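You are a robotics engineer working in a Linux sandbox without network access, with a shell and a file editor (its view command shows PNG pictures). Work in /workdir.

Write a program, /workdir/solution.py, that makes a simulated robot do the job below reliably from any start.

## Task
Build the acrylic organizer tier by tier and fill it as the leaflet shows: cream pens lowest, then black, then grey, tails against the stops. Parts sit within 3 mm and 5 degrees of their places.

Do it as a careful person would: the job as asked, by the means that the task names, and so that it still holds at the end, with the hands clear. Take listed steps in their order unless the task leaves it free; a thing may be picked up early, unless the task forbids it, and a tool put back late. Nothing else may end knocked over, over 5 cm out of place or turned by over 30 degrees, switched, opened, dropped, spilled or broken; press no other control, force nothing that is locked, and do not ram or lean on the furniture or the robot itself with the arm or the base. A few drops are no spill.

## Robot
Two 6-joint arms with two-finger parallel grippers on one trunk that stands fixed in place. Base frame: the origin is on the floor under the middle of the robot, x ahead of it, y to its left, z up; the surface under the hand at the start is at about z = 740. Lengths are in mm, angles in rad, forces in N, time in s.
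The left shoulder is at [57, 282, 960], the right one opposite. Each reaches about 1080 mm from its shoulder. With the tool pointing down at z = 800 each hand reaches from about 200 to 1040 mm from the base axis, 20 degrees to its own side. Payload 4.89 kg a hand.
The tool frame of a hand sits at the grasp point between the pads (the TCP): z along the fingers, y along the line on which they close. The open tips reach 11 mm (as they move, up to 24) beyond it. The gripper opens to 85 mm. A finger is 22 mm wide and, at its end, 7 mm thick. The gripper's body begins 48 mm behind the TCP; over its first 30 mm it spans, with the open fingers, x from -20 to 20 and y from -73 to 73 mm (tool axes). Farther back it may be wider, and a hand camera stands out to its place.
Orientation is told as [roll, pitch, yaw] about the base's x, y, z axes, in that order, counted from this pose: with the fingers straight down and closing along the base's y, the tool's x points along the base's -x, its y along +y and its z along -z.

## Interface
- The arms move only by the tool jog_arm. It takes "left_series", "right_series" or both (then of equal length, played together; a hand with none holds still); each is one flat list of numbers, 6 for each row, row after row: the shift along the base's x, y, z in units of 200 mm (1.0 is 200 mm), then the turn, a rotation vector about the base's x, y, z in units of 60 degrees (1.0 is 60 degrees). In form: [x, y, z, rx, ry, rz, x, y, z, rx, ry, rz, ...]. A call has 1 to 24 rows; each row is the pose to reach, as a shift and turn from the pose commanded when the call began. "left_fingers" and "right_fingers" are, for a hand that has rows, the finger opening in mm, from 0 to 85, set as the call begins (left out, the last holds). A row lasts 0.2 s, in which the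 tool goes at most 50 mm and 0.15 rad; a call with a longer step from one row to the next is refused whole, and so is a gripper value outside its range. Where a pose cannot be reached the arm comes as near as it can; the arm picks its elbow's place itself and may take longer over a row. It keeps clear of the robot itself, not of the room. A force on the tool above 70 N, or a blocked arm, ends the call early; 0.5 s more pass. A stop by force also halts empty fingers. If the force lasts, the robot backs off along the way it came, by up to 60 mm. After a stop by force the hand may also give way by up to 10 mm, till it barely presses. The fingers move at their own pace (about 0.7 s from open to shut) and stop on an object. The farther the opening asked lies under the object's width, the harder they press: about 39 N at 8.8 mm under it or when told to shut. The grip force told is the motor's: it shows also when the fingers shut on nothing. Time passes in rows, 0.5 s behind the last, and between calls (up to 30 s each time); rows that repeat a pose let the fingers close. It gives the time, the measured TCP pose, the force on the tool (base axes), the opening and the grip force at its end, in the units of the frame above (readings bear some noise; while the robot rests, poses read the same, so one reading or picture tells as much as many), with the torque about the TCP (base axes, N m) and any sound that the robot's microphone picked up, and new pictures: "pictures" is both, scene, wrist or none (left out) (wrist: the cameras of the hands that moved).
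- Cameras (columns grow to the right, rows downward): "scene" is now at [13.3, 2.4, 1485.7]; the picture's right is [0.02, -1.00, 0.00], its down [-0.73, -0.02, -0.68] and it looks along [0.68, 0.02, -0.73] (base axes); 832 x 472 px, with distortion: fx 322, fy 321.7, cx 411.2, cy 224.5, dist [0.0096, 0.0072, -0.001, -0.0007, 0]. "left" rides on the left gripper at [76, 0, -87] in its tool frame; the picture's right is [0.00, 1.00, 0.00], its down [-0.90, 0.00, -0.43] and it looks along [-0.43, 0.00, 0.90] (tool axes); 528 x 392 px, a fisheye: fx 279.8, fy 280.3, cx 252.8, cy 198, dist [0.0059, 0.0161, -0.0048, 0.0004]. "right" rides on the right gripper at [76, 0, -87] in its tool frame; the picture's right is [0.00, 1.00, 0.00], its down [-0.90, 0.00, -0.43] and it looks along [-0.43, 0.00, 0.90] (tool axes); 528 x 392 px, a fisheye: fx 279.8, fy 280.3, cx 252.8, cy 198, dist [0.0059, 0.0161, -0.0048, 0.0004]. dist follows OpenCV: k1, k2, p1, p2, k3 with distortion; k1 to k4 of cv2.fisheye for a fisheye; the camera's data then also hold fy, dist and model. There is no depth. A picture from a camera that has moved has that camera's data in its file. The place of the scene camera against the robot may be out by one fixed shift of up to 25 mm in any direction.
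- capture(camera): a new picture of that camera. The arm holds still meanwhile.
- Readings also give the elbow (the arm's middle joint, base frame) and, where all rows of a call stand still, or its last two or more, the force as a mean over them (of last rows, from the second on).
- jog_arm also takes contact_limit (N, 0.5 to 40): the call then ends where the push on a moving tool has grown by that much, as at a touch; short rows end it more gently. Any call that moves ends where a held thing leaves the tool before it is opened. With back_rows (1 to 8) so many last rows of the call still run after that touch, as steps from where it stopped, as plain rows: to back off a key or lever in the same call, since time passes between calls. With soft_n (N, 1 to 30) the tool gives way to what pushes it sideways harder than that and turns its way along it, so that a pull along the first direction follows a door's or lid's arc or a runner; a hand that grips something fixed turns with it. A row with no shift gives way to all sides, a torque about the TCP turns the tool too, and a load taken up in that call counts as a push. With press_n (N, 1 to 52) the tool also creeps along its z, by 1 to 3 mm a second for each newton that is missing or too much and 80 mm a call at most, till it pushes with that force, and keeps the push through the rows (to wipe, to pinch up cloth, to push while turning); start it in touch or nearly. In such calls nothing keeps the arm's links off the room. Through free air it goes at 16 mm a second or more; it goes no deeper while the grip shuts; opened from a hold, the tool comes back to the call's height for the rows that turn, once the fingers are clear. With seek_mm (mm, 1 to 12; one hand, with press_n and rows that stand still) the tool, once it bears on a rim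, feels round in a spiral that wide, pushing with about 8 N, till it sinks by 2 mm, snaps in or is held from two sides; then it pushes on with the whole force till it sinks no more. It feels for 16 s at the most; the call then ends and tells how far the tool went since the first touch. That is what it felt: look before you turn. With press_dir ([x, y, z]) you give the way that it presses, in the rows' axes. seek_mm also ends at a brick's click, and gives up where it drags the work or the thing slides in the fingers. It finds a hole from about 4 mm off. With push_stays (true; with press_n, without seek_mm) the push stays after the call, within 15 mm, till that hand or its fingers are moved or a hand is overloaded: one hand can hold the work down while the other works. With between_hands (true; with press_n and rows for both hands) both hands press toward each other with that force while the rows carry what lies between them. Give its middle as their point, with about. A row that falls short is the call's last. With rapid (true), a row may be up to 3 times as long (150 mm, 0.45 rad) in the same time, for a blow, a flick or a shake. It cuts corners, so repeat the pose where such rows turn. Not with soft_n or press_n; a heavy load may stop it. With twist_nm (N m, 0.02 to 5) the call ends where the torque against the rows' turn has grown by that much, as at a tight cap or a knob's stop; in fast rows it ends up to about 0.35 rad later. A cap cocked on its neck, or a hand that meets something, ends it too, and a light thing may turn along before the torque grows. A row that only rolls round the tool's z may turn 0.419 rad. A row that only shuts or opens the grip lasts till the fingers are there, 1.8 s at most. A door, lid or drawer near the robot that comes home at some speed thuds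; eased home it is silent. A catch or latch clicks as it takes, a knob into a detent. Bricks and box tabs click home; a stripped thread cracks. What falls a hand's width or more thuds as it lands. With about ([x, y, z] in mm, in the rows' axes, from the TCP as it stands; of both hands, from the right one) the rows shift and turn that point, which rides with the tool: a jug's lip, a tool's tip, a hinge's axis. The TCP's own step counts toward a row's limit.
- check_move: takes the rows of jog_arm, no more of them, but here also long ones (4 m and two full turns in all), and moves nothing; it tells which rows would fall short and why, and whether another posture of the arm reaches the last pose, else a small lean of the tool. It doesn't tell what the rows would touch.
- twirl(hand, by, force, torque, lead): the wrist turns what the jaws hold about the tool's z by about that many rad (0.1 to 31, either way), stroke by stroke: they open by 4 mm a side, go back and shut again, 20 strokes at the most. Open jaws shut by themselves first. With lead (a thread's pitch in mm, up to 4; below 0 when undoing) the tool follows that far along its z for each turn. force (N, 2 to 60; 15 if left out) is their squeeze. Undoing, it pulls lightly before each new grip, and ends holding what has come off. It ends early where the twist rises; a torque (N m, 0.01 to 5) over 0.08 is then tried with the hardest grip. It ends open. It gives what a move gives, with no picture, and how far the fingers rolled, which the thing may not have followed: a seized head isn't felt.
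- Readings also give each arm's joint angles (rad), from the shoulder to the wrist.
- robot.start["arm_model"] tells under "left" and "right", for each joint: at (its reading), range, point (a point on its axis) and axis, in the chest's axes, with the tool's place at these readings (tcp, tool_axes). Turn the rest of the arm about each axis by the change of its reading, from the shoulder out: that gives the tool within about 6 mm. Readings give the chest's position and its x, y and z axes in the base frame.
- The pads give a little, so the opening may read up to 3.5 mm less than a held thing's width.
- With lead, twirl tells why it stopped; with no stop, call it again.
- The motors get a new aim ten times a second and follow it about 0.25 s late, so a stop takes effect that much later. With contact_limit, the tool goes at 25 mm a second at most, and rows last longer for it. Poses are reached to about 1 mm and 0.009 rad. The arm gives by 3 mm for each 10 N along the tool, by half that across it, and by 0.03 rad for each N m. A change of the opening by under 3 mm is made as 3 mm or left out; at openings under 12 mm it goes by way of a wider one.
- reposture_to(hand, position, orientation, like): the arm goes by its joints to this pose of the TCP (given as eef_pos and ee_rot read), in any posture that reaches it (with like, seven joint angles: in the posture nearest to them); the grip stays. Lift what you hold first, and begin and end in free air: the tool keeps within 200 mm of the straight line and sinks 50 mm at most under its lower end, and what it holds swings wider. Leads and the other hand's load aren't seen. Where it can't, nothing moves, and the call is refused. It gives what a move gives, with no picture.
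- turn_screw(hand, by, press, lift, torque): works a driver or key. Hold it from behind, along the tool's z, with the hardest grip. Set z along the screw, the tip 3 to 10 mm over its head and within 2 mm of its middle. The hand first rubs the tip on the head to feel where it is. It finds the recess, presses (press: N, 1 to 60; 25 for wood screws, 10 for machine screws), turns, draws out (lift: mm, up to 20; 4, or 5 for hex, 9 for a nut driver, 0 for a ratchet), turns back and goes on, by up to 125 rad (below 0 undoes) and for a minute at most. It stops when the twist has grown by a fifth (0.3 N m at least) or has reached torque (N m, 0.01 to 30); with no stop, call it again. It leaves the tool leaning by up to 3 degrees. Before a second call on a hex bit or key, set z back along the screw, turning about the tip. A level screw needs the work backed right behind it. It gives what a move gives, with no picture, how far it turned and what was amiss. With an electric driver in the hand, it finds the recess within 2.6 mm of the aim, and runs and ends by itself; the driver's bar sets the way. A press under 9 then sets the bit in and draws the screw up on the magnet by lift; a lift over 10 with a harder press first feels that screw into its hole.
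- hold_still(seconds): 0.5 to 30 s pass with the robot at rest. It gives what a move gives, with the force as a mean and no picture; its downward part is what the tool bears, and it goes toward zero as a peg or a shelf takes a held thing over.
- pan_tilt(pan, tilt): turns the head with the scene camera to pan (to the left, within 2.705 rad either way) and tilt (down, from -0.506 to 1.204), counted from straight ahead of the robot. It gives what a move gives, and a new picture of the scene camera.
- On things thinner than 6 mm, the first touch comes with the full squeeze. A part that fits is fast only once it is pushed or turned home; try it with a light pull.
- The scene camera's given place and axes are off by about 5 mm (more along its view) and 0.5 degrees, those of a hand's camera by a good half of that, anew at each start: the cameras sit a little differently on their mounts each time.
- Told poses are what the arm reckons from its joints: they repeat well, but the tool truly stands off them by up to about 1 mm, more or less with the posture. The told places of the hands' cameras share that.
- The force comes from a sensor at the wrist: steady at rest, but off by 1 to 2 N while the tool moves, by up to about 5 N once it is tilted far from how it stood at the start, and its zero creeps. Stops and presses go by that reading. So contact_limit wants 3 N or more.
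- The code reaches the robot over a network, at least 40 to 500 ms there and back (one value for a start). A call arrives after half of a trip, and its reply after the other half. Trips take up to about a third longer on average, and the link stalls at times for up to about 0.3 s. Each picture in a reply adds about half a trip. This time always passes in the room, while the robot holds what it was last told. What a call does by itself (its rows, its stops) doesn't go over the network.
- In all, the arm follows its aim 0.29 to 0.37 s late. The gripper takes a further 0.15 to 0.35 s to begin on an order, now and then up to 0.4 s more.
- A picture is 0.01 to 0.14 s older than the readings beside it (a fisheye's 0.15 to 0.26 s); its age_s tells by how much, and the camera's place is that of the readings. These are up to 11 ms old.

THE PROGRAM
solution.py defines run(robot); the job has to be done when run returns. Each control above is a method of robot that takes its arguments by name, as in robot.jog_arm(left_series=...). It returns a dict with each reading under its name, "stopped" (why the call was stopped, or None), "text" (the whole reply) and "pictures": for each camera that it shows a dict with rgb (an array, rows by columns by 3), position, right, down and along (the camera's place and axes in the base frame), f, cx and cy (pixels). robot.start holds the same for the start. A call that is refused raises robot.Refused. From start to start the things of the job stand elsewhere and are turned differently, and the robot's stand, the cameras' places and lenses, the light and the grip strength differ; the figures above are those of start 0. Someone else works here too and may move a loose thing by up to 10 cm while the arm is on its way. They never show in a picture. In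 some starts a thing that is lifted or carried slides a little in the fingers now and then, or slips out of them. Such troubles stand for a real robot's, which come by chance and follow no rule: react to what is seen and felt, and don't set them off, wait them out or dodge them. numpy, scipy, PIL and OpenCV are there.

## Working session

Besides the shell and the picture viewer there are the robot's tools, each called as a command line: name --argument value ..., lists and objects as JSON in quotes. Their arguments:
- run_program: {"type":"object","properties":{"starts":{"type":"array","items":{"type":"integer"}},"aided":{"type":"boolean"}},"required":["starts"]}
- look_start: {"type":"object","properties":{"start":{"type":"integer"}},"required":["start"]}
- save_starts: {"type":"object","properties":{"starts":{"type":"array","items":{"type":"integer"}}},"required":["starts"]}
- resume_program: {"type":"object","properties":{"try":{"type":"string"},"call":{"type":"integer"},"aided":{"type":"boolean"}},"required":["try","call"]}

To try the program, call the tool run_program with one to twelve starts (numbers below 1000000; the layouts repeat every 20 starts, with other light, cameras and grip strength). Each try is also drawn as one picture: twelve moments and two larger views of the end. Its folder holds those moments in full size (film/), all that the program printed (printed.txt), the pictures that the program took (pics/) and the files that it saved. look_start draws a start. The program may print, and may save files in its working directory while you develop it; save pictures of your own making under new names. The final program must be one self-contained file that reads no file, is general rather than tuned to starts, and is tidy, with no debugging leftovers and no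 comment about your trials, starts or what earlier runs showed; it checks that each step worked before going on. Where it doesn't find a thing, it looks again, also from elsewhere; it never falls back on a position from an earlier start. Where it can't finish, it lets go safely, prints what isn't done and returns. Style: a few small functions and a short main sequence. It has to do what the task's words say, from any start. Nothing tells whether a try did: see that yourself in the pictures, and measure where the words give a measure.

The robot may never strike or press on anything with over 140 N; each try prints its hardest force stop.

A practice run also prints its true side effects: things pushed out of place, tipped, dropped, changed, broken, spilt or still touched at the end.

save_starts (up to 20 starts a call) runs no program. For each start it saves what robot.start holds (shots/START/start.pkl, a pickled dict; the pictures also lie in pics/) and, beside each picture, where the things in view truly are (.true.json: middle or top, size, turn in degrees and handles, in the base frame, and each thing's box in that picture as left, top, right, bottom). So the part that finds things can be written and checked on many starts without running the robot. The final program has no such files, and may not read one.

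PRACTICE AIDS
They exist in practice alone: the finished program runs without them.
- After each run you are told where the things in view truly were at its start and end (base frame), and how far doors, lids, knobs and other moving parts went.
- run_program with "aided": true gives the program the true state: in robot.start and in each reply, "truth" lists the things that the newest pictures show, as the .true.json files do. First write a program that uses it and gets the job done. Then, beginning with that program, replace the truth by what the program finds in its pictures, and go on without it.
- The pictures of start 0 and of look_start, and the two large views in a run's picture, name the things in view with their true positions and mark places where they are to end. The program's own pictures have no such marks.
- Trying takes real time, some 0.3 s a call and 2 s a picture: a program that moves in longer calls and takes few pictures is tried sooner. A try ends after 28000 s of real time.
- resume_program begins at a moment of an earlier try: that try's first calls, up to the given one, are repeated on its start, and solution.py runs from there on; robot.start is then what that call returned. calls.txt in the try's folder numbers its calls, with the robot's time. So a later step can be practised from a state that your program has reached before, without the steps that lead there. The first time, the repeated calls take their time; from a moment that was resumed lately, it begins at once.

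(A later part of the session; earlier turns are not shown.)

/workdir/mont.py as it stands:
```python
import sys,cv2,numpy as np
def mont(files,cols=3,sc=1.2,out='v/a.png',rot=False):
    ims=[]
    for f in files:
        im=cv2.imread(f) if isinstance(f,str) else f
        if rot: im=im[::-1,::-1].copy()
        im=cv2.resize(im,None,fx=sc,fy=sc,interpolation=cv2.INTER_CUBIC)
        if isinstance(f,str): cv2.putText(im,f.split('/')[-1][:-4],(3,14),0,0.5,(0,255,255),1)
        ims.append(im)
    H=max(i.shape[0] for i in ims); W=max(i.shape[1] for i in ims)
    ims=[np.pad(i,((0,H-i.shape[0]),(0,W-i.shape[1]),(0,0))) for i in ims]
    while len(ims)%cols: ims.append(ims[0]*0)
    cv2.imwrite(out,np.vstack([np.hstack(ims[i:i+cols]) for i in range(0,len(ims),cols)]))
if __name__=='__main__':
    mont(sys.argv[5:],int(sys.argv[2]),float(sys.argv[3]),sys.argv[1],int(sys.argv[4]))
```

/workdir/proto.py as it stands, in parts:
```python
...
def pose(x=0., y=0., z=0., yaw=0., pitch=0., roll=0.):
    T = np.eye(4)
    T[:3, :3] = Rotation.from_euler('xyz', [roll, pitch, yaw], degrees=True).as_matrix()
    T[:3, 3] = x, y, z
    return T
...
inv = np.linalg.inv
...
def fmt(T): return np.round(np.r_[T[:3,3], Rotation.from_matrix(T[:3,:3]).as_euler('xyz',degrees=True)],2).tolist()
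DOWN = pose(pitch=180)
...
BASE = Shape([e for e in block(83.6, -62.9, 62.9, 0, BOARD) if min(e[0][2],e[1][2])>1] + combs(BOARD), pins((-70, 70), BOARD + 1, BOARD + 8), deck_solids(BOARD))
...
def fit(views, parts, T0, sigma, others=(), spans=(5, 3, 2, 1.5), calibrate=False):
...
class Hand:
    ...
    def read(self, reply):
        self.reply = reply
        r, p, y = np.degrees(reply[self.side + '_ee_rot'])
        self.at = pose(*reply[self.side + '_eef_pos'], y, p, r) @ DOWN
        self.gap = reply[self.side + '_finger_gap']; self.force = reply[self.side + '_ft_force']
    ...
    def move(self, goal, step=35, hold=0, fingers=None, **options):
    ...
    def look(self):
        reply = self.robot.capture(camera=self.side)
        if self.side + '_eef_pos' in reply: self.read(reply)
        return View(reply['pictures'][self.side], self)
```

View /workdir/runs/004_start4/film.png

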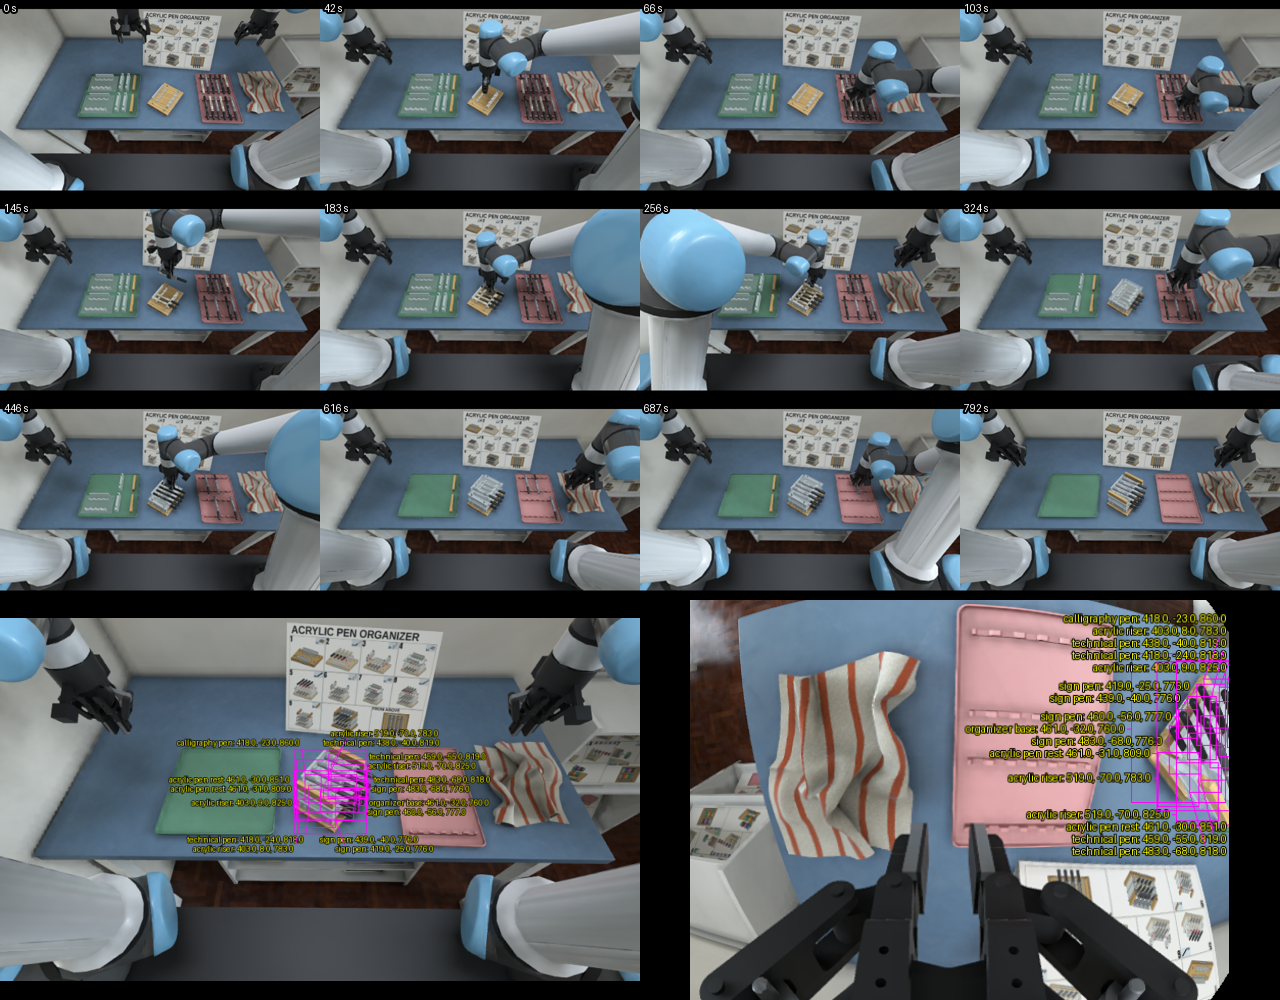

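```bash
cd /workdir; cut -c1-150 runs/004_start4/printed.txt | head -130
```

```text
told mount [75.4, 0.2, -85.9, -25.5, -0.05, 89.9] [462.6, -33.1, 877.0, 180.0, 0.0, 180.0]
told mount [76.56, 0.39, -85.85, -25.48, 0.01, 89.91] [463.5, -33.3, 877.3, -179.89, 0.11, 80.13]
told mount [75.88, -1.01, -86.15, -25.41, 0.05, 89.93] [462.7, -33.3, 876.7, 180.0, 0.11, -80.31]
told mount [75.3, 0.01, -86.46, -25.5, -0.0, 89.87] [503.0, -32.2, 867.0, -179.94, -25.21, -179.83]
told mount [75.67, 0.33, -85.85, -25.49, 0.03, 89.93] [463.2, 16.8, 907.0, 179.71, -0.11, -179.77]
told mount [75.95, 0.25, -85.9, -25.57, -0.05, 89.93] [463.2, -82.9, 907.2, -179.89, -0.23, 179.71]
calib [463.6, -32.81, 740.0, 0.0, -0.0, -33.92] (0.86, 4329) [-1.08, -0.52, 5.68, -0.47, -0.01, -0.18] 0.404498815536499
   [-0.13, 0.08, 0.18, -0.04, -0.13, -0.05] (0.9, 639)
   [0.13, -0.36, -0.53, -0.11, -0.11, 0.02] (0.9, 708)
   [0.22, 0.03, 0.05, 0.06, -0.03, -0.03] (0.88, 608)
   [0.26, -0.07, -0.27, -0.13, -0.28, 0.09] (0.87, 755)
   [0.06, -0.13, -0.5, -0.23, -0.24, -0.07] (0.84, 831)
   [-0.18, 0.04, -0.01, 0.03, -0.16, 0.0] (0.81, 783)
told mount [77.0, 0.63, -87.0, -25.45, 0.03, 89.92] [463.6, -33.0, 877.4, -179.89, 0.0, -180.0]
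told mount [76.85, -0.83, -86.8, -25.52, 0.01, 89.85] [463.9, -33.1, 877.6, 179.89, 0.0, 80.19]
told mount [75.44, 0.25, -86.85, -25.48, 0.05, 89.96] [463.2, -33.4, 876.9, 179.89, -0.11, -80.31]
told mount [76.96, 0.57, -86.53, -25.48, -0.05, 89.98] [503.6, -32.4, 866.5, -179.83, -25.1, -179.77]
told mount [77.23, 0.31, -87.15, -25.46, 0.01, 89.93] [463.9, 17.6, 907.5, 179.83, 0.11, 179.89]
told mount [76.83, 0.68, -86.65, -25.46, -0.09, 89.94] [463.2, -82.8, 907.1, 179.71, 0.11, 179.89]
calib [462.57, -32.28, 740.0, 0.0, -0.0, -33.87] (0.86, 4257) [0.33, 2.9, -1.32, -0.25, -0.07, -0.09] 0.4054558277130127
   [-0.13, 0.05, 0.31, -0.01, -0.04, -0.03] (0.9, 639)
   [0.26, -0.1, -0.38, 0.0, -0.08, -0.02] (0.91, 712)
   [-0.04, 0.07, 0.04, -0.07, -0.1, 0.03] (0.91, 601)
   [-0.09, -0.28, -0.05, -0.16, -0.12, 0.04] (0.84, 723)
   [-0.01, 0.01, 0.08, -0.18, -0.01, -0.07] (0.79, 799)
   [0.02, 0.02, -0.1, 0.03, -0.07, 0.07] (0.88, 786)
pen seen [405.52, -269.11, 756.08, 0.0, -0.0, -90.72] (0.75, 117)
 at [-0.48, -0.38, -0.12, -0.0, 0.0, -0.21] [0.0, -1.0, 0.9]
 gap 12.0 [0.1, 0.0, 0.3] 42.9
 inhand [-0.46, -0.0, 0.74, -0.06, -0.0, -0.18] (0.7, 63) 12.0 [-0.1, -0.2, -0.5]
 inhand [-0.65, 0.0, -1.19, 1.09, -0.0, 0.02] (0.82, 62) 12.0
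 base [-0.49, 0.29, -0.1, -0.03, -0.01, -0.02] (0.9, 308)
 at [-0.26, 0.47, -0.46, -0.02, -0.09, -0.08] [-0.6, -0.3, -0.1]
 at [0.48, 0.02, -0.85, -0.02, -0.09, -0.08] [-0.4, -0.4, -0.2]
 down [0.59, -0.03, -1.03, -0.08, -0.26, 0.31] [-1.1, -0.7, 2.8] [0.16, 0.02, 0.07] []
 placed [0.53, 0.01, -0.47, 1.49, 0.01, -0.58] (0.77, 104) base [0.66, -0.34, 0.57, 0.01, 0.01, 0.04] (0.87, 382)
pen seen [404.49, -324.9, 756.11, 0.01, -0.0, -90.64] (0.81, 117)
 at [0.29, -0.51, -0.38, -0.0, -0.11, -0.12] [0.3, -1.7, 1.5]
 gap 12.0 [-0.1, -0.7, 0.2] 42.9
 inhand [-1.42, 0.0, 1.59, -1.06, -0.0, 0.01] (0.73, 62) 12.0 [0.0, -0.2, -0.7]
 inhand [-0.29, 0.01, -1.67, 1.78, -0.0, 0.03] (0.77, 61) 12.0
 base [-0.61, 0.05, -0.44, -0.06, -0.04, 0.01] (0.82, 403)
 at [0.5, 0.37, 0.15, 0.12, 0.0, -0.26] [-0.6, -0.8, 0.5]
 at [-0.32, -0.38, -0.18, 0.04, 0.0, 0.25] [-0.4, -0.4, 0.0]
 down [0.78, 0.32, -1.13, 0.12, 0.0, -0.26] [-0.2, -1.1, 0.5] [0.08, -0.08, 0.01] []
 placed [0.64, 0.01, -0.44, 1.62, -0.01, 0.37] (0.79, 102) base [-0.81, -0.04, 0.17, -0.14, -0.23, -0.25] (0.85, 409)
pen seen [561.52, -242.84, 756.11, 0.0, 0.0, 88.69] (0.77, 111)
 at [0.13, 0.15, 0.21, -0.0, -0.29, 0.01] [-0.2, -0.1, -0.1]
 gap 12.0 [-0.2, 0.0, -0.2] 43.1
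 inhand [1.15, 0.38, 2.41, 1.64, -0.0, 0.16] (0.73, 67) 12.0 [-0.1, -0.1, -0.4]
 inhand [-1.22, -0.39, 0.94, 0.49, -0.0, 0.13] (0.79, 56) 12.0
 base [0.62, -0.34, -0.12, 0.05, 0.11, 0.2] (0.88, 591)
 at [-0.22, 0.03, -0.45, -0.22, 0.07, 0.44] [-0.6, -0.2, 0.3]
 at [-0.3, 0.09, -0.44, 0.08, -0.22, -0.13] [-0.5, -0.1, 0.0]
   stopped: stopped in row 8 (right hand): the force on the tool changed by as much as was asked; the commanded pose now lies on the row's line, as fa
 down [-0.73, 0.3, -5.95, 0.08, 0.01, -0.13] [0.8, -0.1, 0.6] [0.01, 0.02, 0.0] []
 placed [-0.39, -0.63, 1.88, 2.29, -0.0, 0.05] (0.82, 135) base [-1.22, 0.01, -0.36, 0.13, 0.06, -0.13] (0.81, 810)
pen seen [559.73, -382.82, 756.09, 0.01, -0.0, -90.75] (0.85, 117)
 at [-0.87, -0.17, -0.41, -0.11, 0.12, -0.06] [-0.7, -2.1, 1.0]
 gap 12.0 [-0.1, -0.5, 0.8] 42.2
 inhand [-1.14, -0.0, 0.07, -0.1, 0.0, 0.02] (0.75, 63) 12.0 [0.0, -0.2, -0.2]
 inhand [-0.13, 0.0, -0.64, 0.88, -0.0, 0.09] (0.78, 63) 12.0
 base [-0.63, 0.25, 0.78, -0.09, -0.25, -0.02] (0.79, 383)
 at [0.24, -0.15, 0.28, 0.1, 0.06, 0.32] [-0.1, 0.0, 0.3]
 at [0.06, -0.26, 0.15, 0.11, 0.06, 0.26] [-0.3, -0.3, 0.3]
 down [-0.03, 0.35, -0.47, -0.47, -0.05, -0.36] [-0.4, 0.0, 0.3] [-0.02, -0.04, 0.05] []
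 placed [-0.08, 0.0, 0.1, 1.88, -0.01, 0.32] (0.85, 104) base [0.1, 0.09, 0.01, -0.05, -0.1, -0.04] (0.82, 461)
riser seen [563.13, 181.62, 744.09, 0.04, -0.0, -90.27] (0.79, 28)
 at [-0.2, 0.18, -0.01, -0.0, -0.25, 0.13] [0.4, -0.2, 0.1]
 gap 12.0 [-0.1, 0.0, 0.4] 42.9
 inhand [-0.23, 0.18, 0.47, 0.27, -1.06, -0.07] (0.98, 47) 12.0 [0.3, -0.2, -1.2]
 inhand [0.19, -2.06, 0.6, -0.38, -0.17, -0.02] (0.96, 48) 12.0
 base [1.27, 0.27, -0.92, 0.07, 0.12, 0.18] (0.74, 657)
 at [-0.89, -0.17, 0.34, 0.07, 0.05, 0.05] [0.4, -0.3, -0.2]
 at [0.99, 0.15, -0.76, 0.07, 0.05, 0.05] [0.3, -0.2, -0.7]
   stopped: stopped in row 10 (left hand): the force on the tool changed by as much as was asked; the commanded pose now lies on the row's line, as fa
 down [0.21, 0.12, -2.56, 0.19, 0.16, 0.05] [0.4, 0.2, 0.5] [0.06, 0.08, 0.01] []
 placed [0.39, -0.2, 1.93, -0.93, -1.27, -0.14] (1.0, 84) base [0.12, -0.51, -0.11, -0.02, 0.14, 0.02] (0.76, 687)
riser seen [427.21, 181.29, 744.12, 0.02, -0.0, -89.97] (0.93, 28)
 at [0.4, 0.41, 0.71, 0.22, 0.13, 0.03] [0.2, -0.4, 0.3]
 gap 12.0 [0.6, -0.8, 0.8] 42.9
 inhand [-0.31, -0.3, -0.23, 0.24, -1.48, 0.04] (0.96, 47) 12.0 [0.7, -0.3, -1.3]
 inhand [-0.06, -1.04, 0.99, -0.31, -0.05, 0.02] (0.98, 47) 12.0
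 base [-0.13, 0.2, 0.76, 0.09, 0.01, -0.14] (0.75, 754)
 at [-0.23, 0.44, -0.22, -0.07, -0.04, -0.02] [0.2, -0.3, -0.4]
 at [-0.23, 0.45, -0.32, -0.07, -0.04, -0.02] [0.4, -0.1, -0.4]
 down [-0.1, -0.23, -1.14, -0.18, 0.07, -0.02] [-0.1, 0.5, 5.2] [0.0, 0.0, 0.02] []
 placed [0.49, -0.07, 1.04, -0.67, -1.18, -0.14] (1.0, 84) base [-0.11, -0.19, -0.02, 0.01, -0.02, 0.06] (0.74, 892)
rest seen [563.5, 325.06, 744.12, 0.14, 0.36, -90.01] (0.86, 749)
 at [0.14, -0.05, -0.3, 0.09, 0.13, 0.09] [0.2, -0.3, 0.0]
 gap 74.9 [-0.5, 0.4, 2.3] 42.3
 inhand [-0.05, 0.14, 0.28, -0.13, -0.05, 0.04] (0.75, 412) 74.9 [0.1, 0.2, -1.5]
 inhand [0.55, -0.12, -0.08, 0.06, 0.09, 0.03] (0.87, 419) 74.9
 base [-0.52, 0.04, -0.47, 0.13, 0.05, 0.03] (0.7, 996)
 at [0.57, 2.51, -32.1, 0.36, 0.07, -1.68] [0.5, -0.4, -0.8]
 at [-0.07, 3.32, -19.71, 0.76, -0.22, -1.68] [0.1, 0.1, -0.8]
 down [0.32, 3.79, -15.01, 0.76, -0.22, -1.68] [0.4, 0.3, -0.9] [-0.06, 0.06, 0.0] []
 placed [0.03, -0.68, 1.09, -0.08, -1.39, 0.21] (0.31, 768) base [0.18, 0.17, 0.16, 0.18, 0.02, 0.01] (0.66, 975)
pen seen [405.26, -240.25, 755.81, -0.01, 0.0, -90.64] (0.75, 117)
 at [-0.43, 0.15, -0.5, 0.29, -0.24, -0.13] [-0.2, 0.1, 0.1]
 gap 12.0 [0.0, -0.8, 0.6] 43.4
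 inhand [-1.11, 0.0, -0.1, -0.56, 0.0, 0.26] (0.81, 63) 12.0 [-0.7, 0.1, -0.4]
 inhand [-0.02, 0.0, -1.4, 1.12, 0.0, -0.04] (0.81, 63) 12.0
 base [-0.69, -0.09, 1.03, -0.45, 0.31, -0.16] (0.64, 905)
 at [0.5, 0.29, 0.48, -0.33, 0.03, 0.27] [-0.5, 0.1, 0.0]
 at [0.02, -0.34, -0.8, -0.08, 0.43, -0.24] [-0.7, 0.1, -0.1]
 down [-0.08, -0.12, 0.09, 0.06, -0.32, 0.32] [-0.2, 0.0, -0.2] [-0.01, -0.01, 0.03] []
 placed [0.29, 0.0, -2.48, 0.27, 0.0, -0.13] (0.98, 106) base [-0.24, 0.13, 0.38, -0.31, 0.1, -0.28] (0.68, 1126)
pen seen [404.24, -353.67, 755.99, -0.0, -0.0, 88.28] (0.56, 111)
 at [0.24, 0.12, -0.11, 0.0, -0.23, -0.0] [0.2, 0.4, 0.7]
 gap 12.0 [0.0, 0.4, 0.6] 42.7
 inhand [0.68, -0.11, 1.0, -0.72, -0.0, -0.34] (0.79, 67) 12.0 [-0.4, 0.0, 0.0]
 inhand [-0.97, 0.18, -0.91, -0.41, 0.0, 0.42] (0.61, 67) 12.0
 base [0.67, 0.04, -0.32, 0.42, 0.0, 0.05] (0.67, 1457)
 at [-0.27, -0.46, -0.09, -0.28, 0.24, -0.09] [0.0, -0.3, 0.1]
 at [-0.22, -0.38, -0.1, 0.12, -0.05, -0.15] [0.0, -0.1, 0.0]
 down [0.4, 0.69, -1.09, 0.12, -0.16, -0.15] [-0.7, 0.4, 1.5] [-0.05, -0.06, 0.04] []
 placed [0.59, -0.0, -2.33, -0.2, -0.0, -0.1] (1.0, 108) base [-0.44, 0.23, 0.4, 0.17, -0.34, 0.06] (0.71, 1710)
pen seen [563.11, -298.93, 756.06, 0.01, -0.0, -90.94] (0.71, 117)
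 at [-0.3, -0.54, -0.14, -0.0, -0.11, -0.03] [-0.2, -0.5, 0.5]
 gap 12.0 [-0.3, 0.0, 0.3] 42.7
 inhand [0.07, 0.0, 1.75, -1.05, -0.0, -0.34] (0.7, 63) 12.0 [0.1, 0.1, -0.1]
 inhand [-0.65, -0.0, -1.87, 1.39, -0.0, 0.33] (0.87, 62) 12.0
 base [-0.61, -0.31, 0.13, -0.34, 0.17, -0.03] (0.71, 831)
 at [0.53, -0.39, -0.34, -0.11, -0.07, -0.05] [-0.1, -0.3, 0.1]
 at [-0.37, 0.23, -0.48, -0.11, -0.07, -0.05] [-0.3, -0.3, 0.2]
 down [-0.15, -0.46, -1.05, 0.12, 0.04, 0.35] [-1.1, -0.8, 2.7] [0.09, -0.03, 0.05] []
 placed [-0.14, -0.0, -3.22, 0.01, -0.0, 0.01] (1.0, 108) base [0.03, -0.24, -0.24, -0.23, -0.51, -0.13] (0.71, 1018)
pen seen [560.64, -355.7, 755.81, 0.01, -0.0, -90.68] (0.84, 117)
 at [0.44, -0.11, -0.49, -0.0, 0.01, 0.01] [-0.1, -0.4, 0.5]
```

```bash
cd /workdir; ls runs/004_start4/pics/*.png | awk -F/ '{printf "%s ",$4}' | sed 's/.png//g'; F=($(ls runs/004_start4/pics/*.png | grep -v 000_)); python3 mont.py v/a.png 4 0.9 1 ${F[@]:12:4} ${F[@]:22:5} ${F[@]:32:5} ${F[@]:42:5} ${F[@]:47:1}
```

```text
000_left 000_right 000_scene 005_left 007_left 011_left 014_left 016_left 018_left 024_right 027_right 031_right 034_right 036_right 038_right 044_right 050_right 055_right 060_right 064_right 069_right 075_right 080_right 085_right 089_right 094_right 100_right 105_right 110_right 113_right 118_right 124_right 128_right 133_right 136_right 143_left 149_left 154_left 158_left 162_left 166_left 172_left 176_left 181_left 184_left 190_left 195_left 201_left 206_left 209_left 217_right 222_right 226_right 231_right 234_right 238_right 244_right 248_right 253_right 256_right 260_right 266_right 270_right 274_right 277_right 282_right 287_right 291_right 296_right 299_right 305_left 311_left 315_left 319_left 322_left 327_left 332_left 336_left 340_left 344_left 349_left 354_left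 360_left 364_left 367_left 375_right 380_right 384_right 388_right 391_right 396_right 401_right 405_right 409_right 412_right 417_right 422_right 426_right 430_right 433_right 437_right 443_right 447_right 451_right 454_right 460_left 466_left 470_left 474_left 477_left 481_left 487_left 491_left 495_left 498_left 
```

View /workdir/v/a.png

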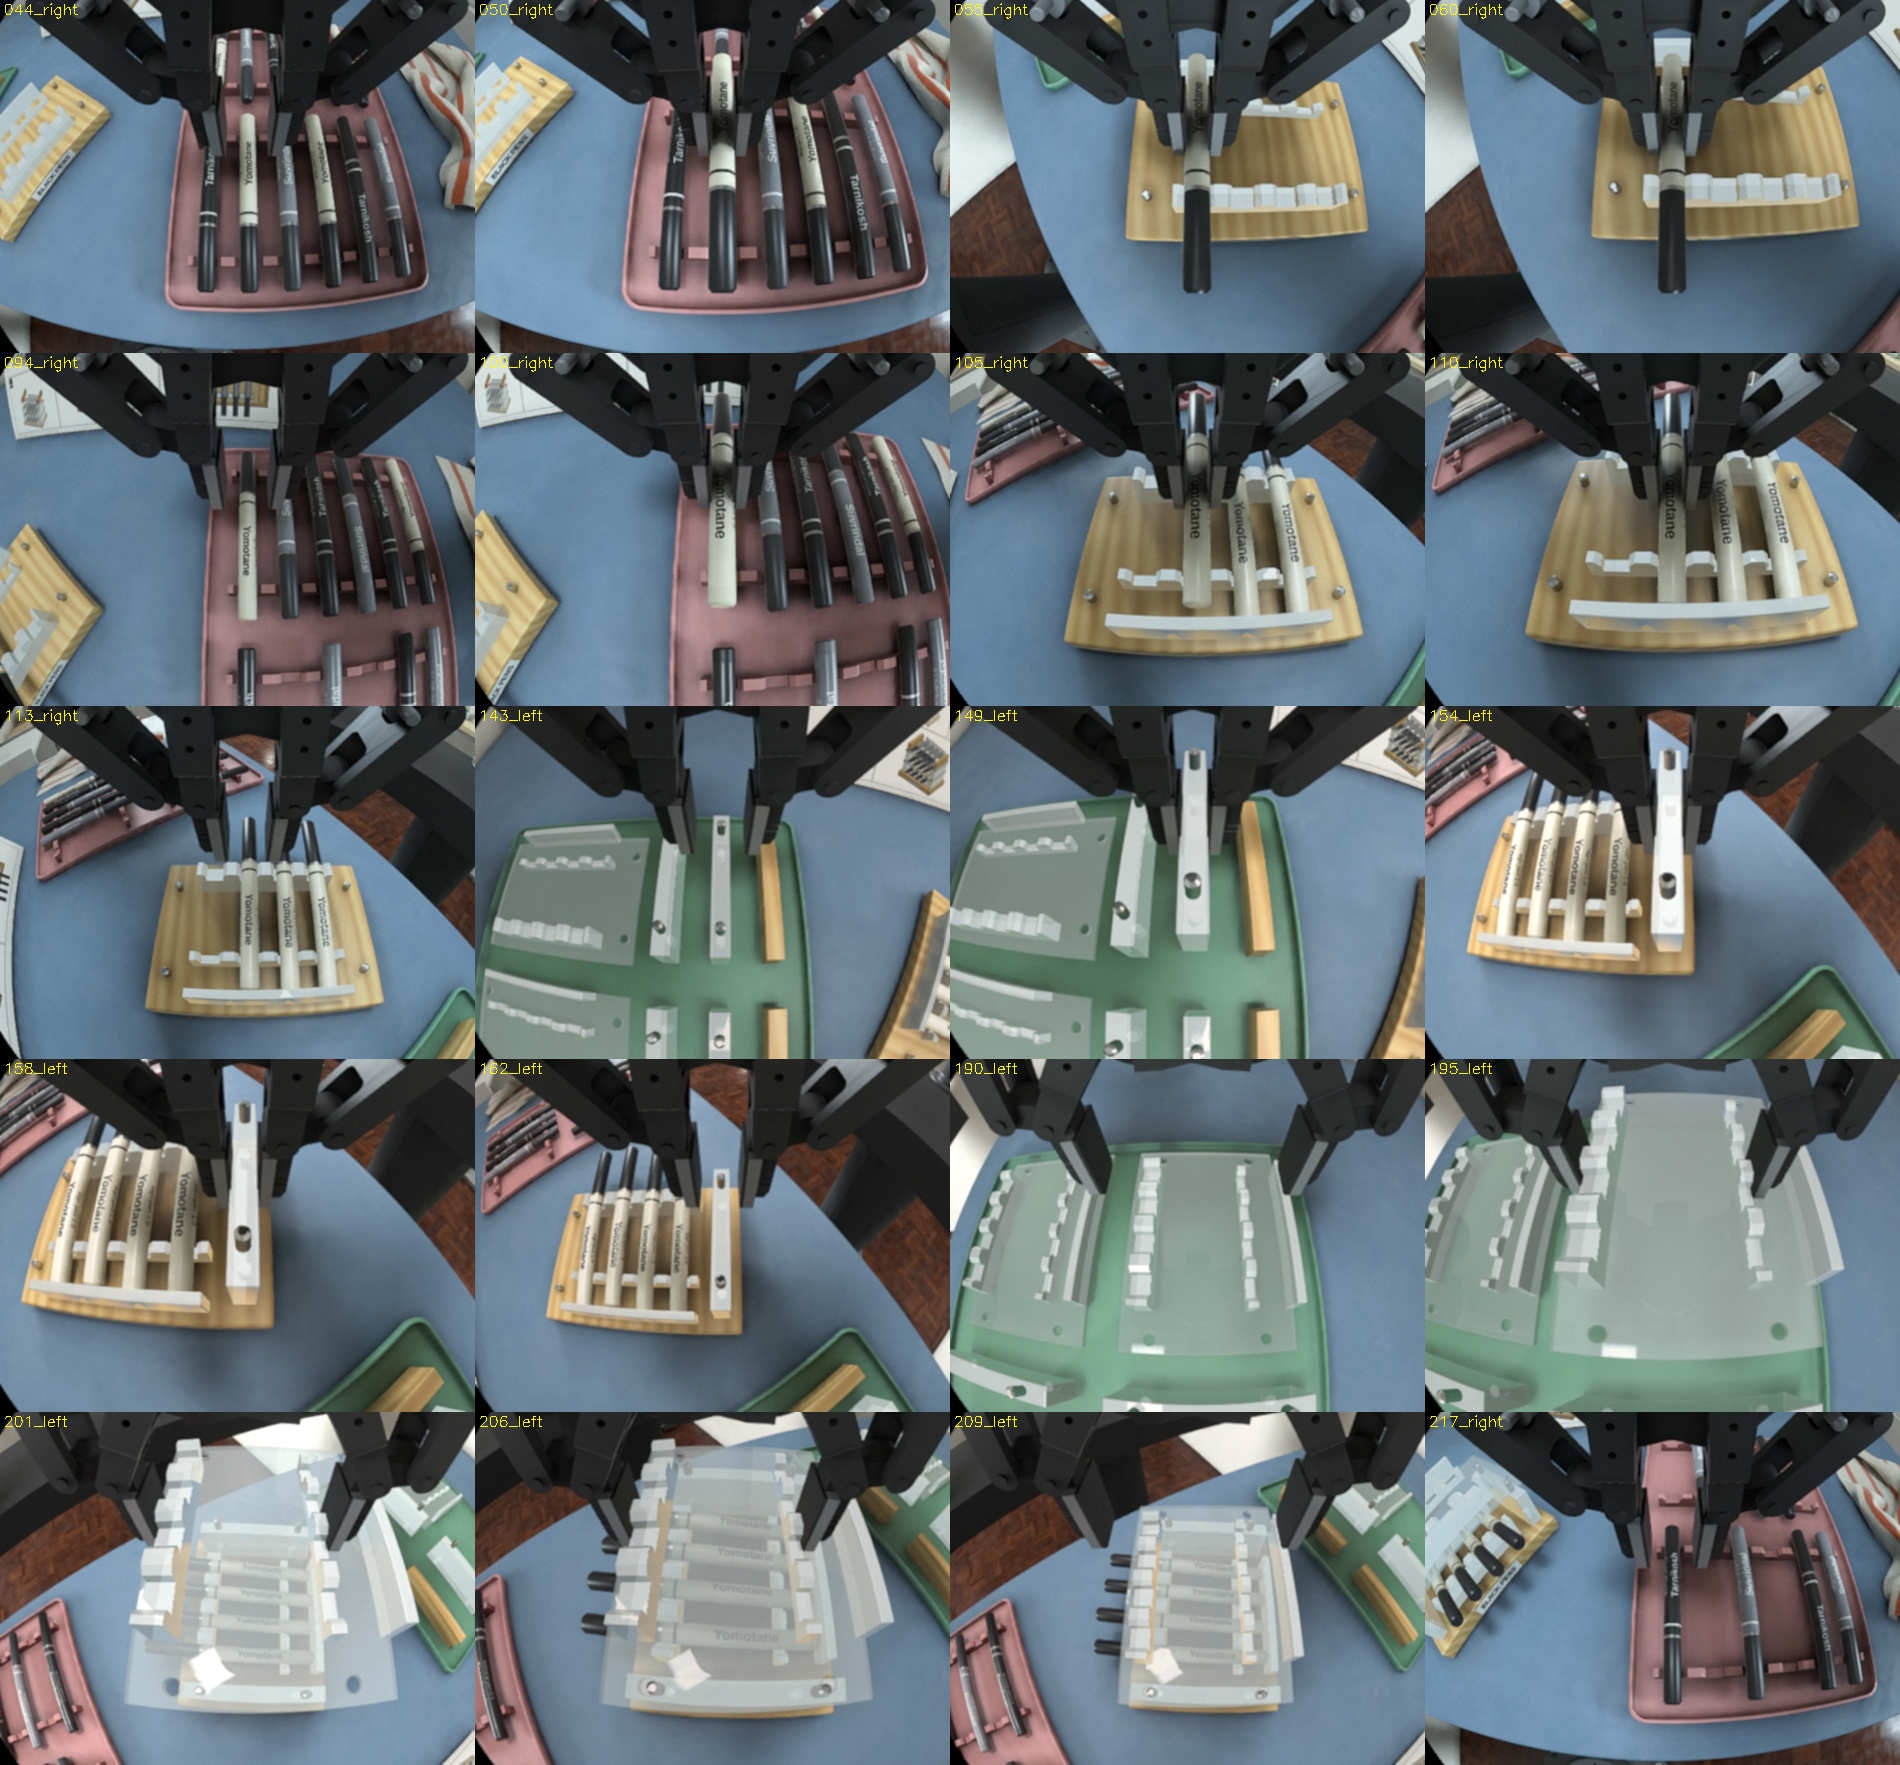

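```bash
cd /workdir; cat > t2.py <<'EOF'

I=np.eye(4)
def run(robot):
    L=Hand(robot,'left'); h=L
    B=pose(463.5,-32.8,740,-33.9)
    M=pose(76,0,-87,90,0,-25.5)
    def rep(tag):
        r0=fmt(inv(G)@h.at); clk=h.reply['clock']; v=h.look(); 
        T,q=fit([v],[(BASE,I)],B,[20,20,20,5,5,10],spans=(8,5,3,2,1.5))
        print(tag,clk,'\n  read',r0,'\n  read',fmt(inv(G)@h.at),'\n  cam ',fmt(inv(G)@v.told@inv(M)),'\n  vis ',fmt(inv(G)@B@inv(T)@v.told@inv(M)), h.reply['left_joint angles'])
    h.mount=pose(-1.08,-.52,5.68,-.18,-.01,-.47)
    G=pose(463,-33,850)@DOWN
    h.move(G,hold=1); rep('arrive'); print(h.reply['text']); print([k for k in h.reply])
    rep('again'); h.read(robot.hold_still(seconds=2)); rep('held')
    def jog(d,hold=1,**kw):
        h.read(robot.jog_arm(left_series=(list(np.array(d[:3])/200)+list(np.array(d[3:])/60))*(1+hold),**kw))
    jog([0]*6); rep('zero'); jog([0]*6); rep('zero')
    for d in ([.5,0,0,0,0,0],[.5,0,0,0,0,0],[-1,0,0,0,0,0],[0,.5,0,0,0,0],[0,-.5,0,0,0,0],[0,0,-10,0,0,0],[0,0,10,0,0,0],[0,0,0,0,0,.3],[0,0,0,0,0,-.3],[0,0,0,0,0,-.3],[0,0,0,0,0,.3],[30,0,0,0,0,0],[-30,0,0,0,0,0],[0,30,0,0,0,0],[0,-30,0,0,0,0]):
        G=pose(*d[:3])@G@pose(yaw=-d[5]); jog(d); rep(str(d))
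EOF
cat proto.py t2.py > solution.py
```

```text
(no output)
```

run_program --starts '[4]'

```text
start 4: the program ran to its end; ended at 40 s after 39 calls; force stops 0; side effects: none; picture: runs/005_start4/film.png
truly, at the start (base frame, mm): organizer base middle [463.0, -33.0, 760.0], turned -34.0 degrees; sign pen middle [405.0, -325.0, 756.0], turned 89.0 degrees; sign pen middle [562.0, -243.0, 756.0], turned -91.0 degrees; sign pen middle [561.0, -383.0, 756.0], turned 89.0 degrees; sign pen middle [406.0, -269.0, 756.0], turned 89.0 degrees; acrylic riser middle [427.0, 217.0, 769.0], turned -90.0 degrees; acrylic riser middle [563.0, 217.0, 769.0], turned -90.0 degrees; acrylic pen rest middle [427.0, 325.0, 757.0], turned -90.0 degrees; technical pen middle [406.0, -241.0, 756.0], turned 89.0 degrees; technical pen middle [562.0, -299.0, 756.0], turned 89.0 degrees; technical pen middle [405.0, -353.0, 756.0], turned -91.0 degrees; technical pen middle [561.0, -355.0, 756.0], turned 89.0 degrees; acrylic riser middle [427.0, 181.0, 769.0], turned -90.0 degrees; acrylic riser middle [563.0, 181.0, 769.0], turned -90.0 degrees; acrylic pen rest middle [563.0, 325.0, 757.0], turned -90.0 degrees; calligraphy pen middle [406.0, -297.0, 756.0], turned 89.0 degrees
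truly, at the end (base frame, mm): organizer base middle [463.0, -33.0, 760.0], turned -34.0 degrees; sign pen middle [405.0, -325.0, 756.0], turned 89.0 degrees; sign pen middle [562.0, -243.0, 756.0], turned -91.0 degrees; sign pen middle [561.0, -383.0, 756.0], turned 89.0 degrees; sign pen middle [406.0, -269.0, 756.0], turned 89.0 degrees; acrylic riser middle [427.0, 217.0, 769.0], turned -90.0 degrees; acrylic riser middle [563.0, 217.0, 769.0], turned -90.0 degrees; acrylic pen rest middle [427.0, 325.0, 757.0], turned -90.0 degrees; technical pen middle [406.0, -241.0, 756.0], turned 89.0 degrees; technical pen middle [562.0, -299.0, 756.0], turned 89.0 degrees; technical pen middle [405.0, -353.0, 756.0], turned -91.0 degrees; technical pen middle [561.0, -355.0, 756.0], turned 89.0 degrees; acrylic riser middle [427.0, 181.0, 769.0], turned -90.0 degrees; acrylic riser middle [563.0, 181.0, 769.0], turned -90.0 degrees; acrylic pen rest middle [563.0, 325.0, 757.0], turned -90.0 degrees; calligraphy pen middle [406.0, -297.0, 756.0], turned 89.0 degrees
799, 2.26, 1.571, 0.621]
[0, 0, -10, 0, 0, 0] 21.9 
  read [0.3, 0.1, 0.0, 0.0, 0.0, 0.0] 
  read [0.3, 0.1, 0.0, 0.0, 0.0, 0.0] 
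  cam  [0.1, 0.45, 0.9, 0.05, 0.0, -0.1] 
  vis  [-0.61, 0.27, 1.22, 0.1, 0.21, -0.12] [0.621, 0.475, 0.0, 1.808, 2.283, 1.571, 0.621]
[0, 0, 10, 0, 0, 0] 23.9 
  read [0.1, -0.1, -0.2, 0.0, 0.0, 0.0] 
  read [0.1, -0.1, -0.2, 0.0, 0.0, 0.0] 
  cam  [-0.21, 0.22, 0.9, 0.07, -0.01, -0.1] 
  vis  [-0.62, 0.18, 1.16, 0.07, 0.15, -0.13] [0.621, 0.459, 0.0, 1.799, 2.26, 1.571, 0.621]
[0, 0, 0, 0, 0, 0.3] 25.8 
  read [0.2, -0.1, -0.1, 0.0, 0.0, 0.3] 
  read [0.2, -0.1, -0.1, 0.0, 0.0, 0.3] 
  cam  [-0.2, 0.23, 1.0, 0.07, 0.0, 0.2] 
  vis  [-0.65, 0.13, 1.27, 0.02, 0.19, 0.17] [0.621, 0.459, 0.0, 1.799, 2.26, 1.571, 0.621]
[0, 0, 0, 0, 0, -0.3] 27.9 
  read [0.2, -0.1, -0.1, -0.0, 0.0, 0.0] 
  read [0.2, -0.1, -0.1, -0.0, 0.0, 0.0] 
  cam  [-0.2, 0.23, 1.0, 0.07, 0.0, -0.1] 
  vis  [-0.69, 0.21, 1.26, 0.07, 0.22, -0.12] [0.621, 0.459, 0.0, 1.799, 2.26, 1.571, 0.621]
[0, 0, 0, 0, 0, -0.3] 29.8 
  read [0.2, -0.1, -0.1, 0.0, 0.0, 0.22] 
  read [0.2, -0.1, -0.1, 0.0, 0.0, 0.22] 
  cam  [-0.11, 0.27, 0.9, 0.06, -0.01, 0.11] 
  vis  [-0.59, -0.02, 1.3, -0.07, 0.14, 0.07] [0.621, 0.459, 0.0, 1.799, 2.26, 1.571, 0.613]
[0, 0, 0, 0, 0, 0.3] 31.8 
  read [0.2, -0.1, -0.1, -0.0, 0.0, 0.0] 
  read [0.2, -0.1, -0.1, -0.0, 0.0, 0.0] 
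  cam  [-0.11, 0.49, 0.9, 0.09, -0.0, -0.09] 
  vis  [-0.66, 0.18, 1.2, 0.07, 0.18, -0.12] [0.621, 0.459, 0.0, 1.799, 2.26, 1.571, 0.621]
[30, 0, 0, 0, 0, 0] 33.7 
  read [-0.1, 0.1, 0.2, -0.0, 0.0, 0.0] 
  read [-0.1, 0.1, 0.2, -0.0, 0.0, 0.0] 
  cam  [-0.37, 0.43, 1.02, 0.06, 0.02, -0.09] 
  vis  [-0.77, 0.24, 1.23, 0.03, 0.31, -0.14] [0.592, 0.499, 0.0, 1.735, 2.234, 1.571, 0.593]
[-30, 0, 0, 0, 0, 0] 35.8 
  read [-0.3, 0.0, 0.3, -0.0, -0.11, 0.0] 
  read [-0.3, 0.0, 0.3, -0.0, -0.11, 0.0] 
  cam  [-0.51, 0.32, 1.4, 0.07, -0.0, -0.1] 
  vis  [-1.07, 0.17, 1.53, 0.09, 0.17, -0.11] [0.621, 0.459, 0.0, 1.799, 2.26, 1.571, 0.621]
[0, 30, 0, 0, 0, 0] 37.8 
  read [0.4, 0.2, -0.1, 0.11, 0.0, 0.0] 
  read [0.4, 0.2, -0.1, 0.11, 0.0, 0.0] 
  cam  [0.0, 0.45, 0.7, 0.06, 0.0, -0.11] 
  vis  [-0.19, 0.06, 0.61, -0.13, 0.11, -0.22] [0.578, 0.415, 0.0, 1.869, 2.286, 1.571, 0.578]
[0, -30, 0, 0, 0, 0] 39.8 
  read [0.1, -0.4, -0.2, -0.0, 0.0, 0.0] 
  read [0.1, -0.4, -0.2, -0.0, 0.0, 0.0] 
  cam  [-0.2, -0.08, 1.0, 0.07, 0.0, -0.09] 
  vis  [-0.63, -0.37, 1.26, 0.06, 0.18, -0.11] [0.621, 0.461, 0.0, 1.798, 2.258, 1.571, 0.623]
```

```bash
cd /workdir; cut -c1-250 runs/005_start4/printed.txt
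```

```text
arrive 2.6 
  read [0.4, 0.2, -0.1, 0.0, 0.0, 0.0] 
  read [0.4, 0.2, -0.1, 0.0, 0.0, 0.0] 
  cam  [-0.02, 0.35, 0.9, 0.06, -0.01, -0.1] 
  vis  [-0.66, 0.06, 1.2, 0.06, 0.18, -0.12] [0.621, 0.459, 0.0, 1.799, 2.258, 1.571, 0.621]
clock: 2.6
left_eef_pos: [462.6, -32.8, 850.1]
left_ee_rot: [0.0, 0.0, 0.0]
left_ft_force: [0.5, 0.5, 0.6]
left_ft_torque: [-0.07, 0.08, 0.0]
left_finger_gap: 85.1
left_finger_force: 0.1
left_joint angles: [0.621, 0.459, 0.0, 1.799, 2.258, 1.571, 0.621]
left_elbow: [208.8, 305.0, 1341.0]
right_eef_pos: [577.5, -382.7, 1020.3]
right_ee_rot: [-0.002, 0.0, 0.0]
right_ft_force: [0.1, 0.3, 0.0]
right_ft_torque: [-0.05, 0.03, 0.0]
right_finger_gap: 85.1
right_finger_force: 0.1
right_joint angles: [-0.188, 0.068, 0.0, 1.819, 1.888, 1.573, -0.188]
right_elbow: [89.9, -418.9, 1384.0]
left joints allow a turn about the tool's z of: [3.665, -2.443]
chest position: [-0.2, -0.1, 959.9]
chest axes: [[1.0, 0.0, 0.0], [0.0, 1.0, -0.0001], [0.0, 0.0001, 1.0]]
head pan, tilt: [0.009, 0.983]
['stopped', 'text', 'clock', 'left_eef_pos', 'left_ee_rot', 'left_ft_force', 'left_ft_torque', 'left_finger_gap', 'left_finger_force', 'left_joint angles', 'left_elbow', 'right_eef_pos', 'right_ee_rot', 'right_ft_force', 'right_ft_torque', 'right_fin
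again 2.6 
  read [0.4, 0.2, -0.1, 0.0, 0.0, 0.0] 
  read [0.4, 0.2, -0.1, 0.0, 0.0, 0.0] 
  cam  [-0.01, 0.35, 0.9, 0.06, -0.0, -0.1] 
  vis  [-0.67, 0.18, 1.25, 0.06, 0.17, -0.12] [0.621, 0.459, 0.0, 1.799, 2.258, 1.571, 0.621]
held 6.6 
  read [0.2, 0.2, -0.1, 0.0, 0.0, 0.0] 
  read [0.2, 0.2, -0.1, 0.0, 0.0, 0.0] 
  cam  [-0.01, 0.36, 0.9, 0.05, -0.0, -0.1] 
  vis  [-0.68, 0.2, 1.23, 0.07, 0.17, -0.13] [0.621, 0.459, 0.0, 1.799, 2.26, 1.571, 0.621]
zero 8.4 
  read [0.2, 0.2, -0.1, 0.0, 0.0, 0.0] 
  read [0.2, 0.2, -0.1, 0.0, 0.0, 0.0] 
  cam  [-0.01, 0.36, 0.9, 0.05, -0.0, -0.11] 
  vis  [-0.7, 0.19, 1.25, 0.07, 0.18, -0.13] [0.621, 0.459, 0.0, 1.799, 2.26, 1.571, 0.621]
zero 10.4 
  read [0.2, 0.2, -0.1, 0.0, 0.0, 0.0] 
  read [0.2, 0.2, -0.1, 0.0, 0.0, 0.0] 
  cam  [-0.01, 0.35, 0.9, 0.05, -0.0, -0.1] 
  vis  [-0.7, 0.21, 1.22, 0.09, 0.19, -0.13] [0.621, 0.459, 0.0, 1.799, 2.26, 1.571, 0.621]
[0.5, 0, 0, 0, 0, 0] 12.3 
  read [-0.6, 0.1, -0.1, 0.0, 0.0, 0.0] 
  read [-0.6, 0.1, -0.1, 0.0, 0.0, 0.0] 
  cam  [-0.6, 0.41, 0.8, 0.08, 0.0, -0.1] 
  vis  [-1.22, 0.18, 1.23, 0.05, 0.19, -0.12] [0.62, 0.461, 0.0, 1.798, 2.258, 1.571, 0.621]
[0.5, 0, 0, 0, 0, 0] 14.3 
  read [-0.1, 0.1, -0.1, 0.0, 0.0, 0.0] 
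  read [-0.1, 0.1, -0.1, 0.0, 0.0, 0.0] 
  cam  [-0.1, 0.41, 0.8, 0.08, 0.0, -0.1] 
  vis  [-0.76, 0.19, 1.22, 0.06, 0.21, -0.12] [0.62, 0.461, 0.0, 1.798, 2.258, 1.571, 0.621]
[-1, 0, 0, 0, 0, 0] 16.2 
  read [0.1, 0.0, -0.2, 0.0, 0.0, 0.0] 
  read [0.1, 0.0, -0.2, 0.0, 0.0, 0.0] 
  cam  [0.05, 0.03, 0.94, 0.08, 0.03, -0.11] 
  vis  [-0.68, 0.15, 1.18, 0.06, 0.16, -0.14] [0.621, 0.459, 0.0, 1.799, 2.26, 1.571, 0.621]
[0, 0.5, 0, 0, 0, 0] 18.2 
  read [0.1, -0.5, -0.2, 0.0, 0.0, 0.0] 
  read [0.1, -0.5, -0.2, 0.0, 0.0, 0.0] 
  cam  [0.05, -0.47, 0.94, 0.08, 0.03, -0.11] 
  vis  [-0.68, -0.31, 1.2, 0.07, 0.17, -0.13] [0.621, 0.459, 0.0, 1.799, 2.26, 1.571, 0.621]
[0, -0.5, 0, 0, 0, 0] 20.0 
  read [0.1, 0.0, -0.1, 0.0, 0.0, 0.0] 
  read [0.1, 0.0, -0.1, 0.0, 0.0, 0.0] 
  cam  [0.05, 0.03, 0.94, 0.08, 0.03, -0.11] 
  vis  [-0.68, 0.19, 1.2, 0.07, 0.17, -0.14] [0.621, 0.459, 0.0, 1.799, 2.26, 1.571, 0.621]
[0, 0, -10, 0, 0, 0] 21.9 
  read [0.3, 0.1, 0.0, 0.0, 0.0, 0.0] 
  read [0.3, 0.1, 0.0, 0.0, 0.0, 0.0] 
  cam  [0.1, 0.45, 0.9, 0.05, 0.0, -0.1] 
  vis  [-0.61, 0.27, 1.22, 0.1, 0.21, -0.12] [0.621, 0.475, 0.0, 1.808, 2.283, 1.571, 0.621]
[0, 0, 10, 0, 0, 0] 23.9 
  read [0.1, -0.1, -0.2, 0.0, 0.0, 0.0] 
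  read [0.1, -0.1, -0.2, 0.0, 0.0, 0.0] 
  cam  [-0.21, 0.22, 0.9, 0.07, -0.01, -0.1] 
  vis  [-0.62, 0.18, 1.16, 0.07, 0.15, -0.13] [0.621, 0.459, 0.0, 1.799, 2.26, 1.571, 0.621]
[0, 0, 0, 0, 0, 0.3] 25.8 
  read [0.2, -0.1, -0.1, 0.0, 0.0, 0.3] 
  read [0.2, -0.1, -0.1, 0.0, 0.0, 0.3] 
  cam  [-0.2, 0.23, 1.0, 0.07, 0.0, 0.2] 
  vis  [-0.65, 0.13, 1.27, 0.02, 0.19, 0.17] [0.621, 0.459, 0.0, 1.799, 2.26, 1.571, 0.621]
[0, 0, 0, 0, 0, -0.3] 27.9 
  read [0.2, -0.1, -0.1, -0.0, 0.0, 0.0] 
  read [0.2, -0.1, -0.1, -0.0, 0.0, 0.0] 
  cam  [-0.2, 0.23, 1.0, 0.07, 0.0, -0.1] 
  vis  [-0.69, 0.21, 1.26, 0.07, 0.22, -0.12] [0.621, 0.459, 0.0, 1.799, 2.26, 1.571, 0.621]
[0, 0, 0, 0, 0, -0.3] 29.8 
  read [0.2, -0.1, -0.1, 0.0, 0.0, 0.22] 
  read [0.2, -0.1, -0.1, 0.0, 0.0, 0.22] 
  cam  [-0.11, 0.27, 0.9, 0.06, -0.01, 0.11] 
  vis  [-0.59, -0.02, 1.3, -0.07, 0.14, 0.07] [0.621, 0.459, 0.0, 1.799, 2.26, 1.571, 0.613]
[0, 0, 0, 0, 0, 0.3] 31.8 
  read [0.2, -0.1, -0.1, -0.0, 0.0, 0.0] 
  read [0.2, -0.1, -0.1, -0.0, 0.0, 0.0] 
  cam  [-0.11, 0.49, 0.9, 0.09, -0.0, -0.09] 
  vis  [-0.66, 0.18, 1.2, 0.07, 0.18, -0.12] [0.621, 0.459, 0.0, 1.799, 2.26, 1.571, 0.621]
[30, 0, 0, 0, 0, 0] 33.7 
  read [-0.1, 0.1, 0.2, -0.0, 0.0, 0.0] 
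  read [-0.1, 0.1, 0.2, -0.0, 0.0, 0.0] 
  cam  [-0.37, 0.43, 1.02, 0.06, 0.02, -0.09] 
  vis  [-0.77, 0.24, 1.23, 0.03, 0.31, -0.14] [0.592, 0.499, 0.0, 1.735, 2.234, 1.571, 0.593]
[-30, 0, 0, 0, 0, 0] 35.8 
  read [-0.3, 0.0, 0.3, -0.0, -0.11, 0.0] 
  read [-0.3, 0.0, 0.3, -0.0, -0.11, 0.0] 
  cam  [-0.51, 0.32, 1.4, 0.07, -0.0, -0.1] 
  vis  [-1.07, 0.17, 1.53, 0.09, 0.17, -0.11] [0.621, 0.459, 0.0, 1.799, 2.26, 1.571, 0.621]
[0, 30, 0, 0, 0, 0] 37.8 
  read [0.4, 0.2, -0.1, 0.11, 0.0, 0.0] 
  read [0.4, 0.2, -0.1, 0.11, 0.0, 0.0] 
  cam  [0.0, 0.45, 0.7, 0.06, 0.0, -0.11] 
  vis  [-0.19, 0.06, 0.61, -0.13, 0.11, -0.22] [0.578, 0.415, 0.0, 1.869, 2.286, 1.571, 0.578]
[0, -30, 0, 0, 0, 0] 39.8 
  read [0.1, -0.4, -0.2, -0.0, 0.0, 0.0] 
  read [0.1, -0.4, -0.2, -0.0, 0.0, 0.0] 
  cam  [-0.2, -0.08, 1.0, 0.07, 0.0, -0.09] 
  vis  [-0.63, -0.37, 1.26, 0.06, 0.18, -0.11] [0.621, 0.461, 0.0, 1.798, 2.258, 1.571, 0.623]
```

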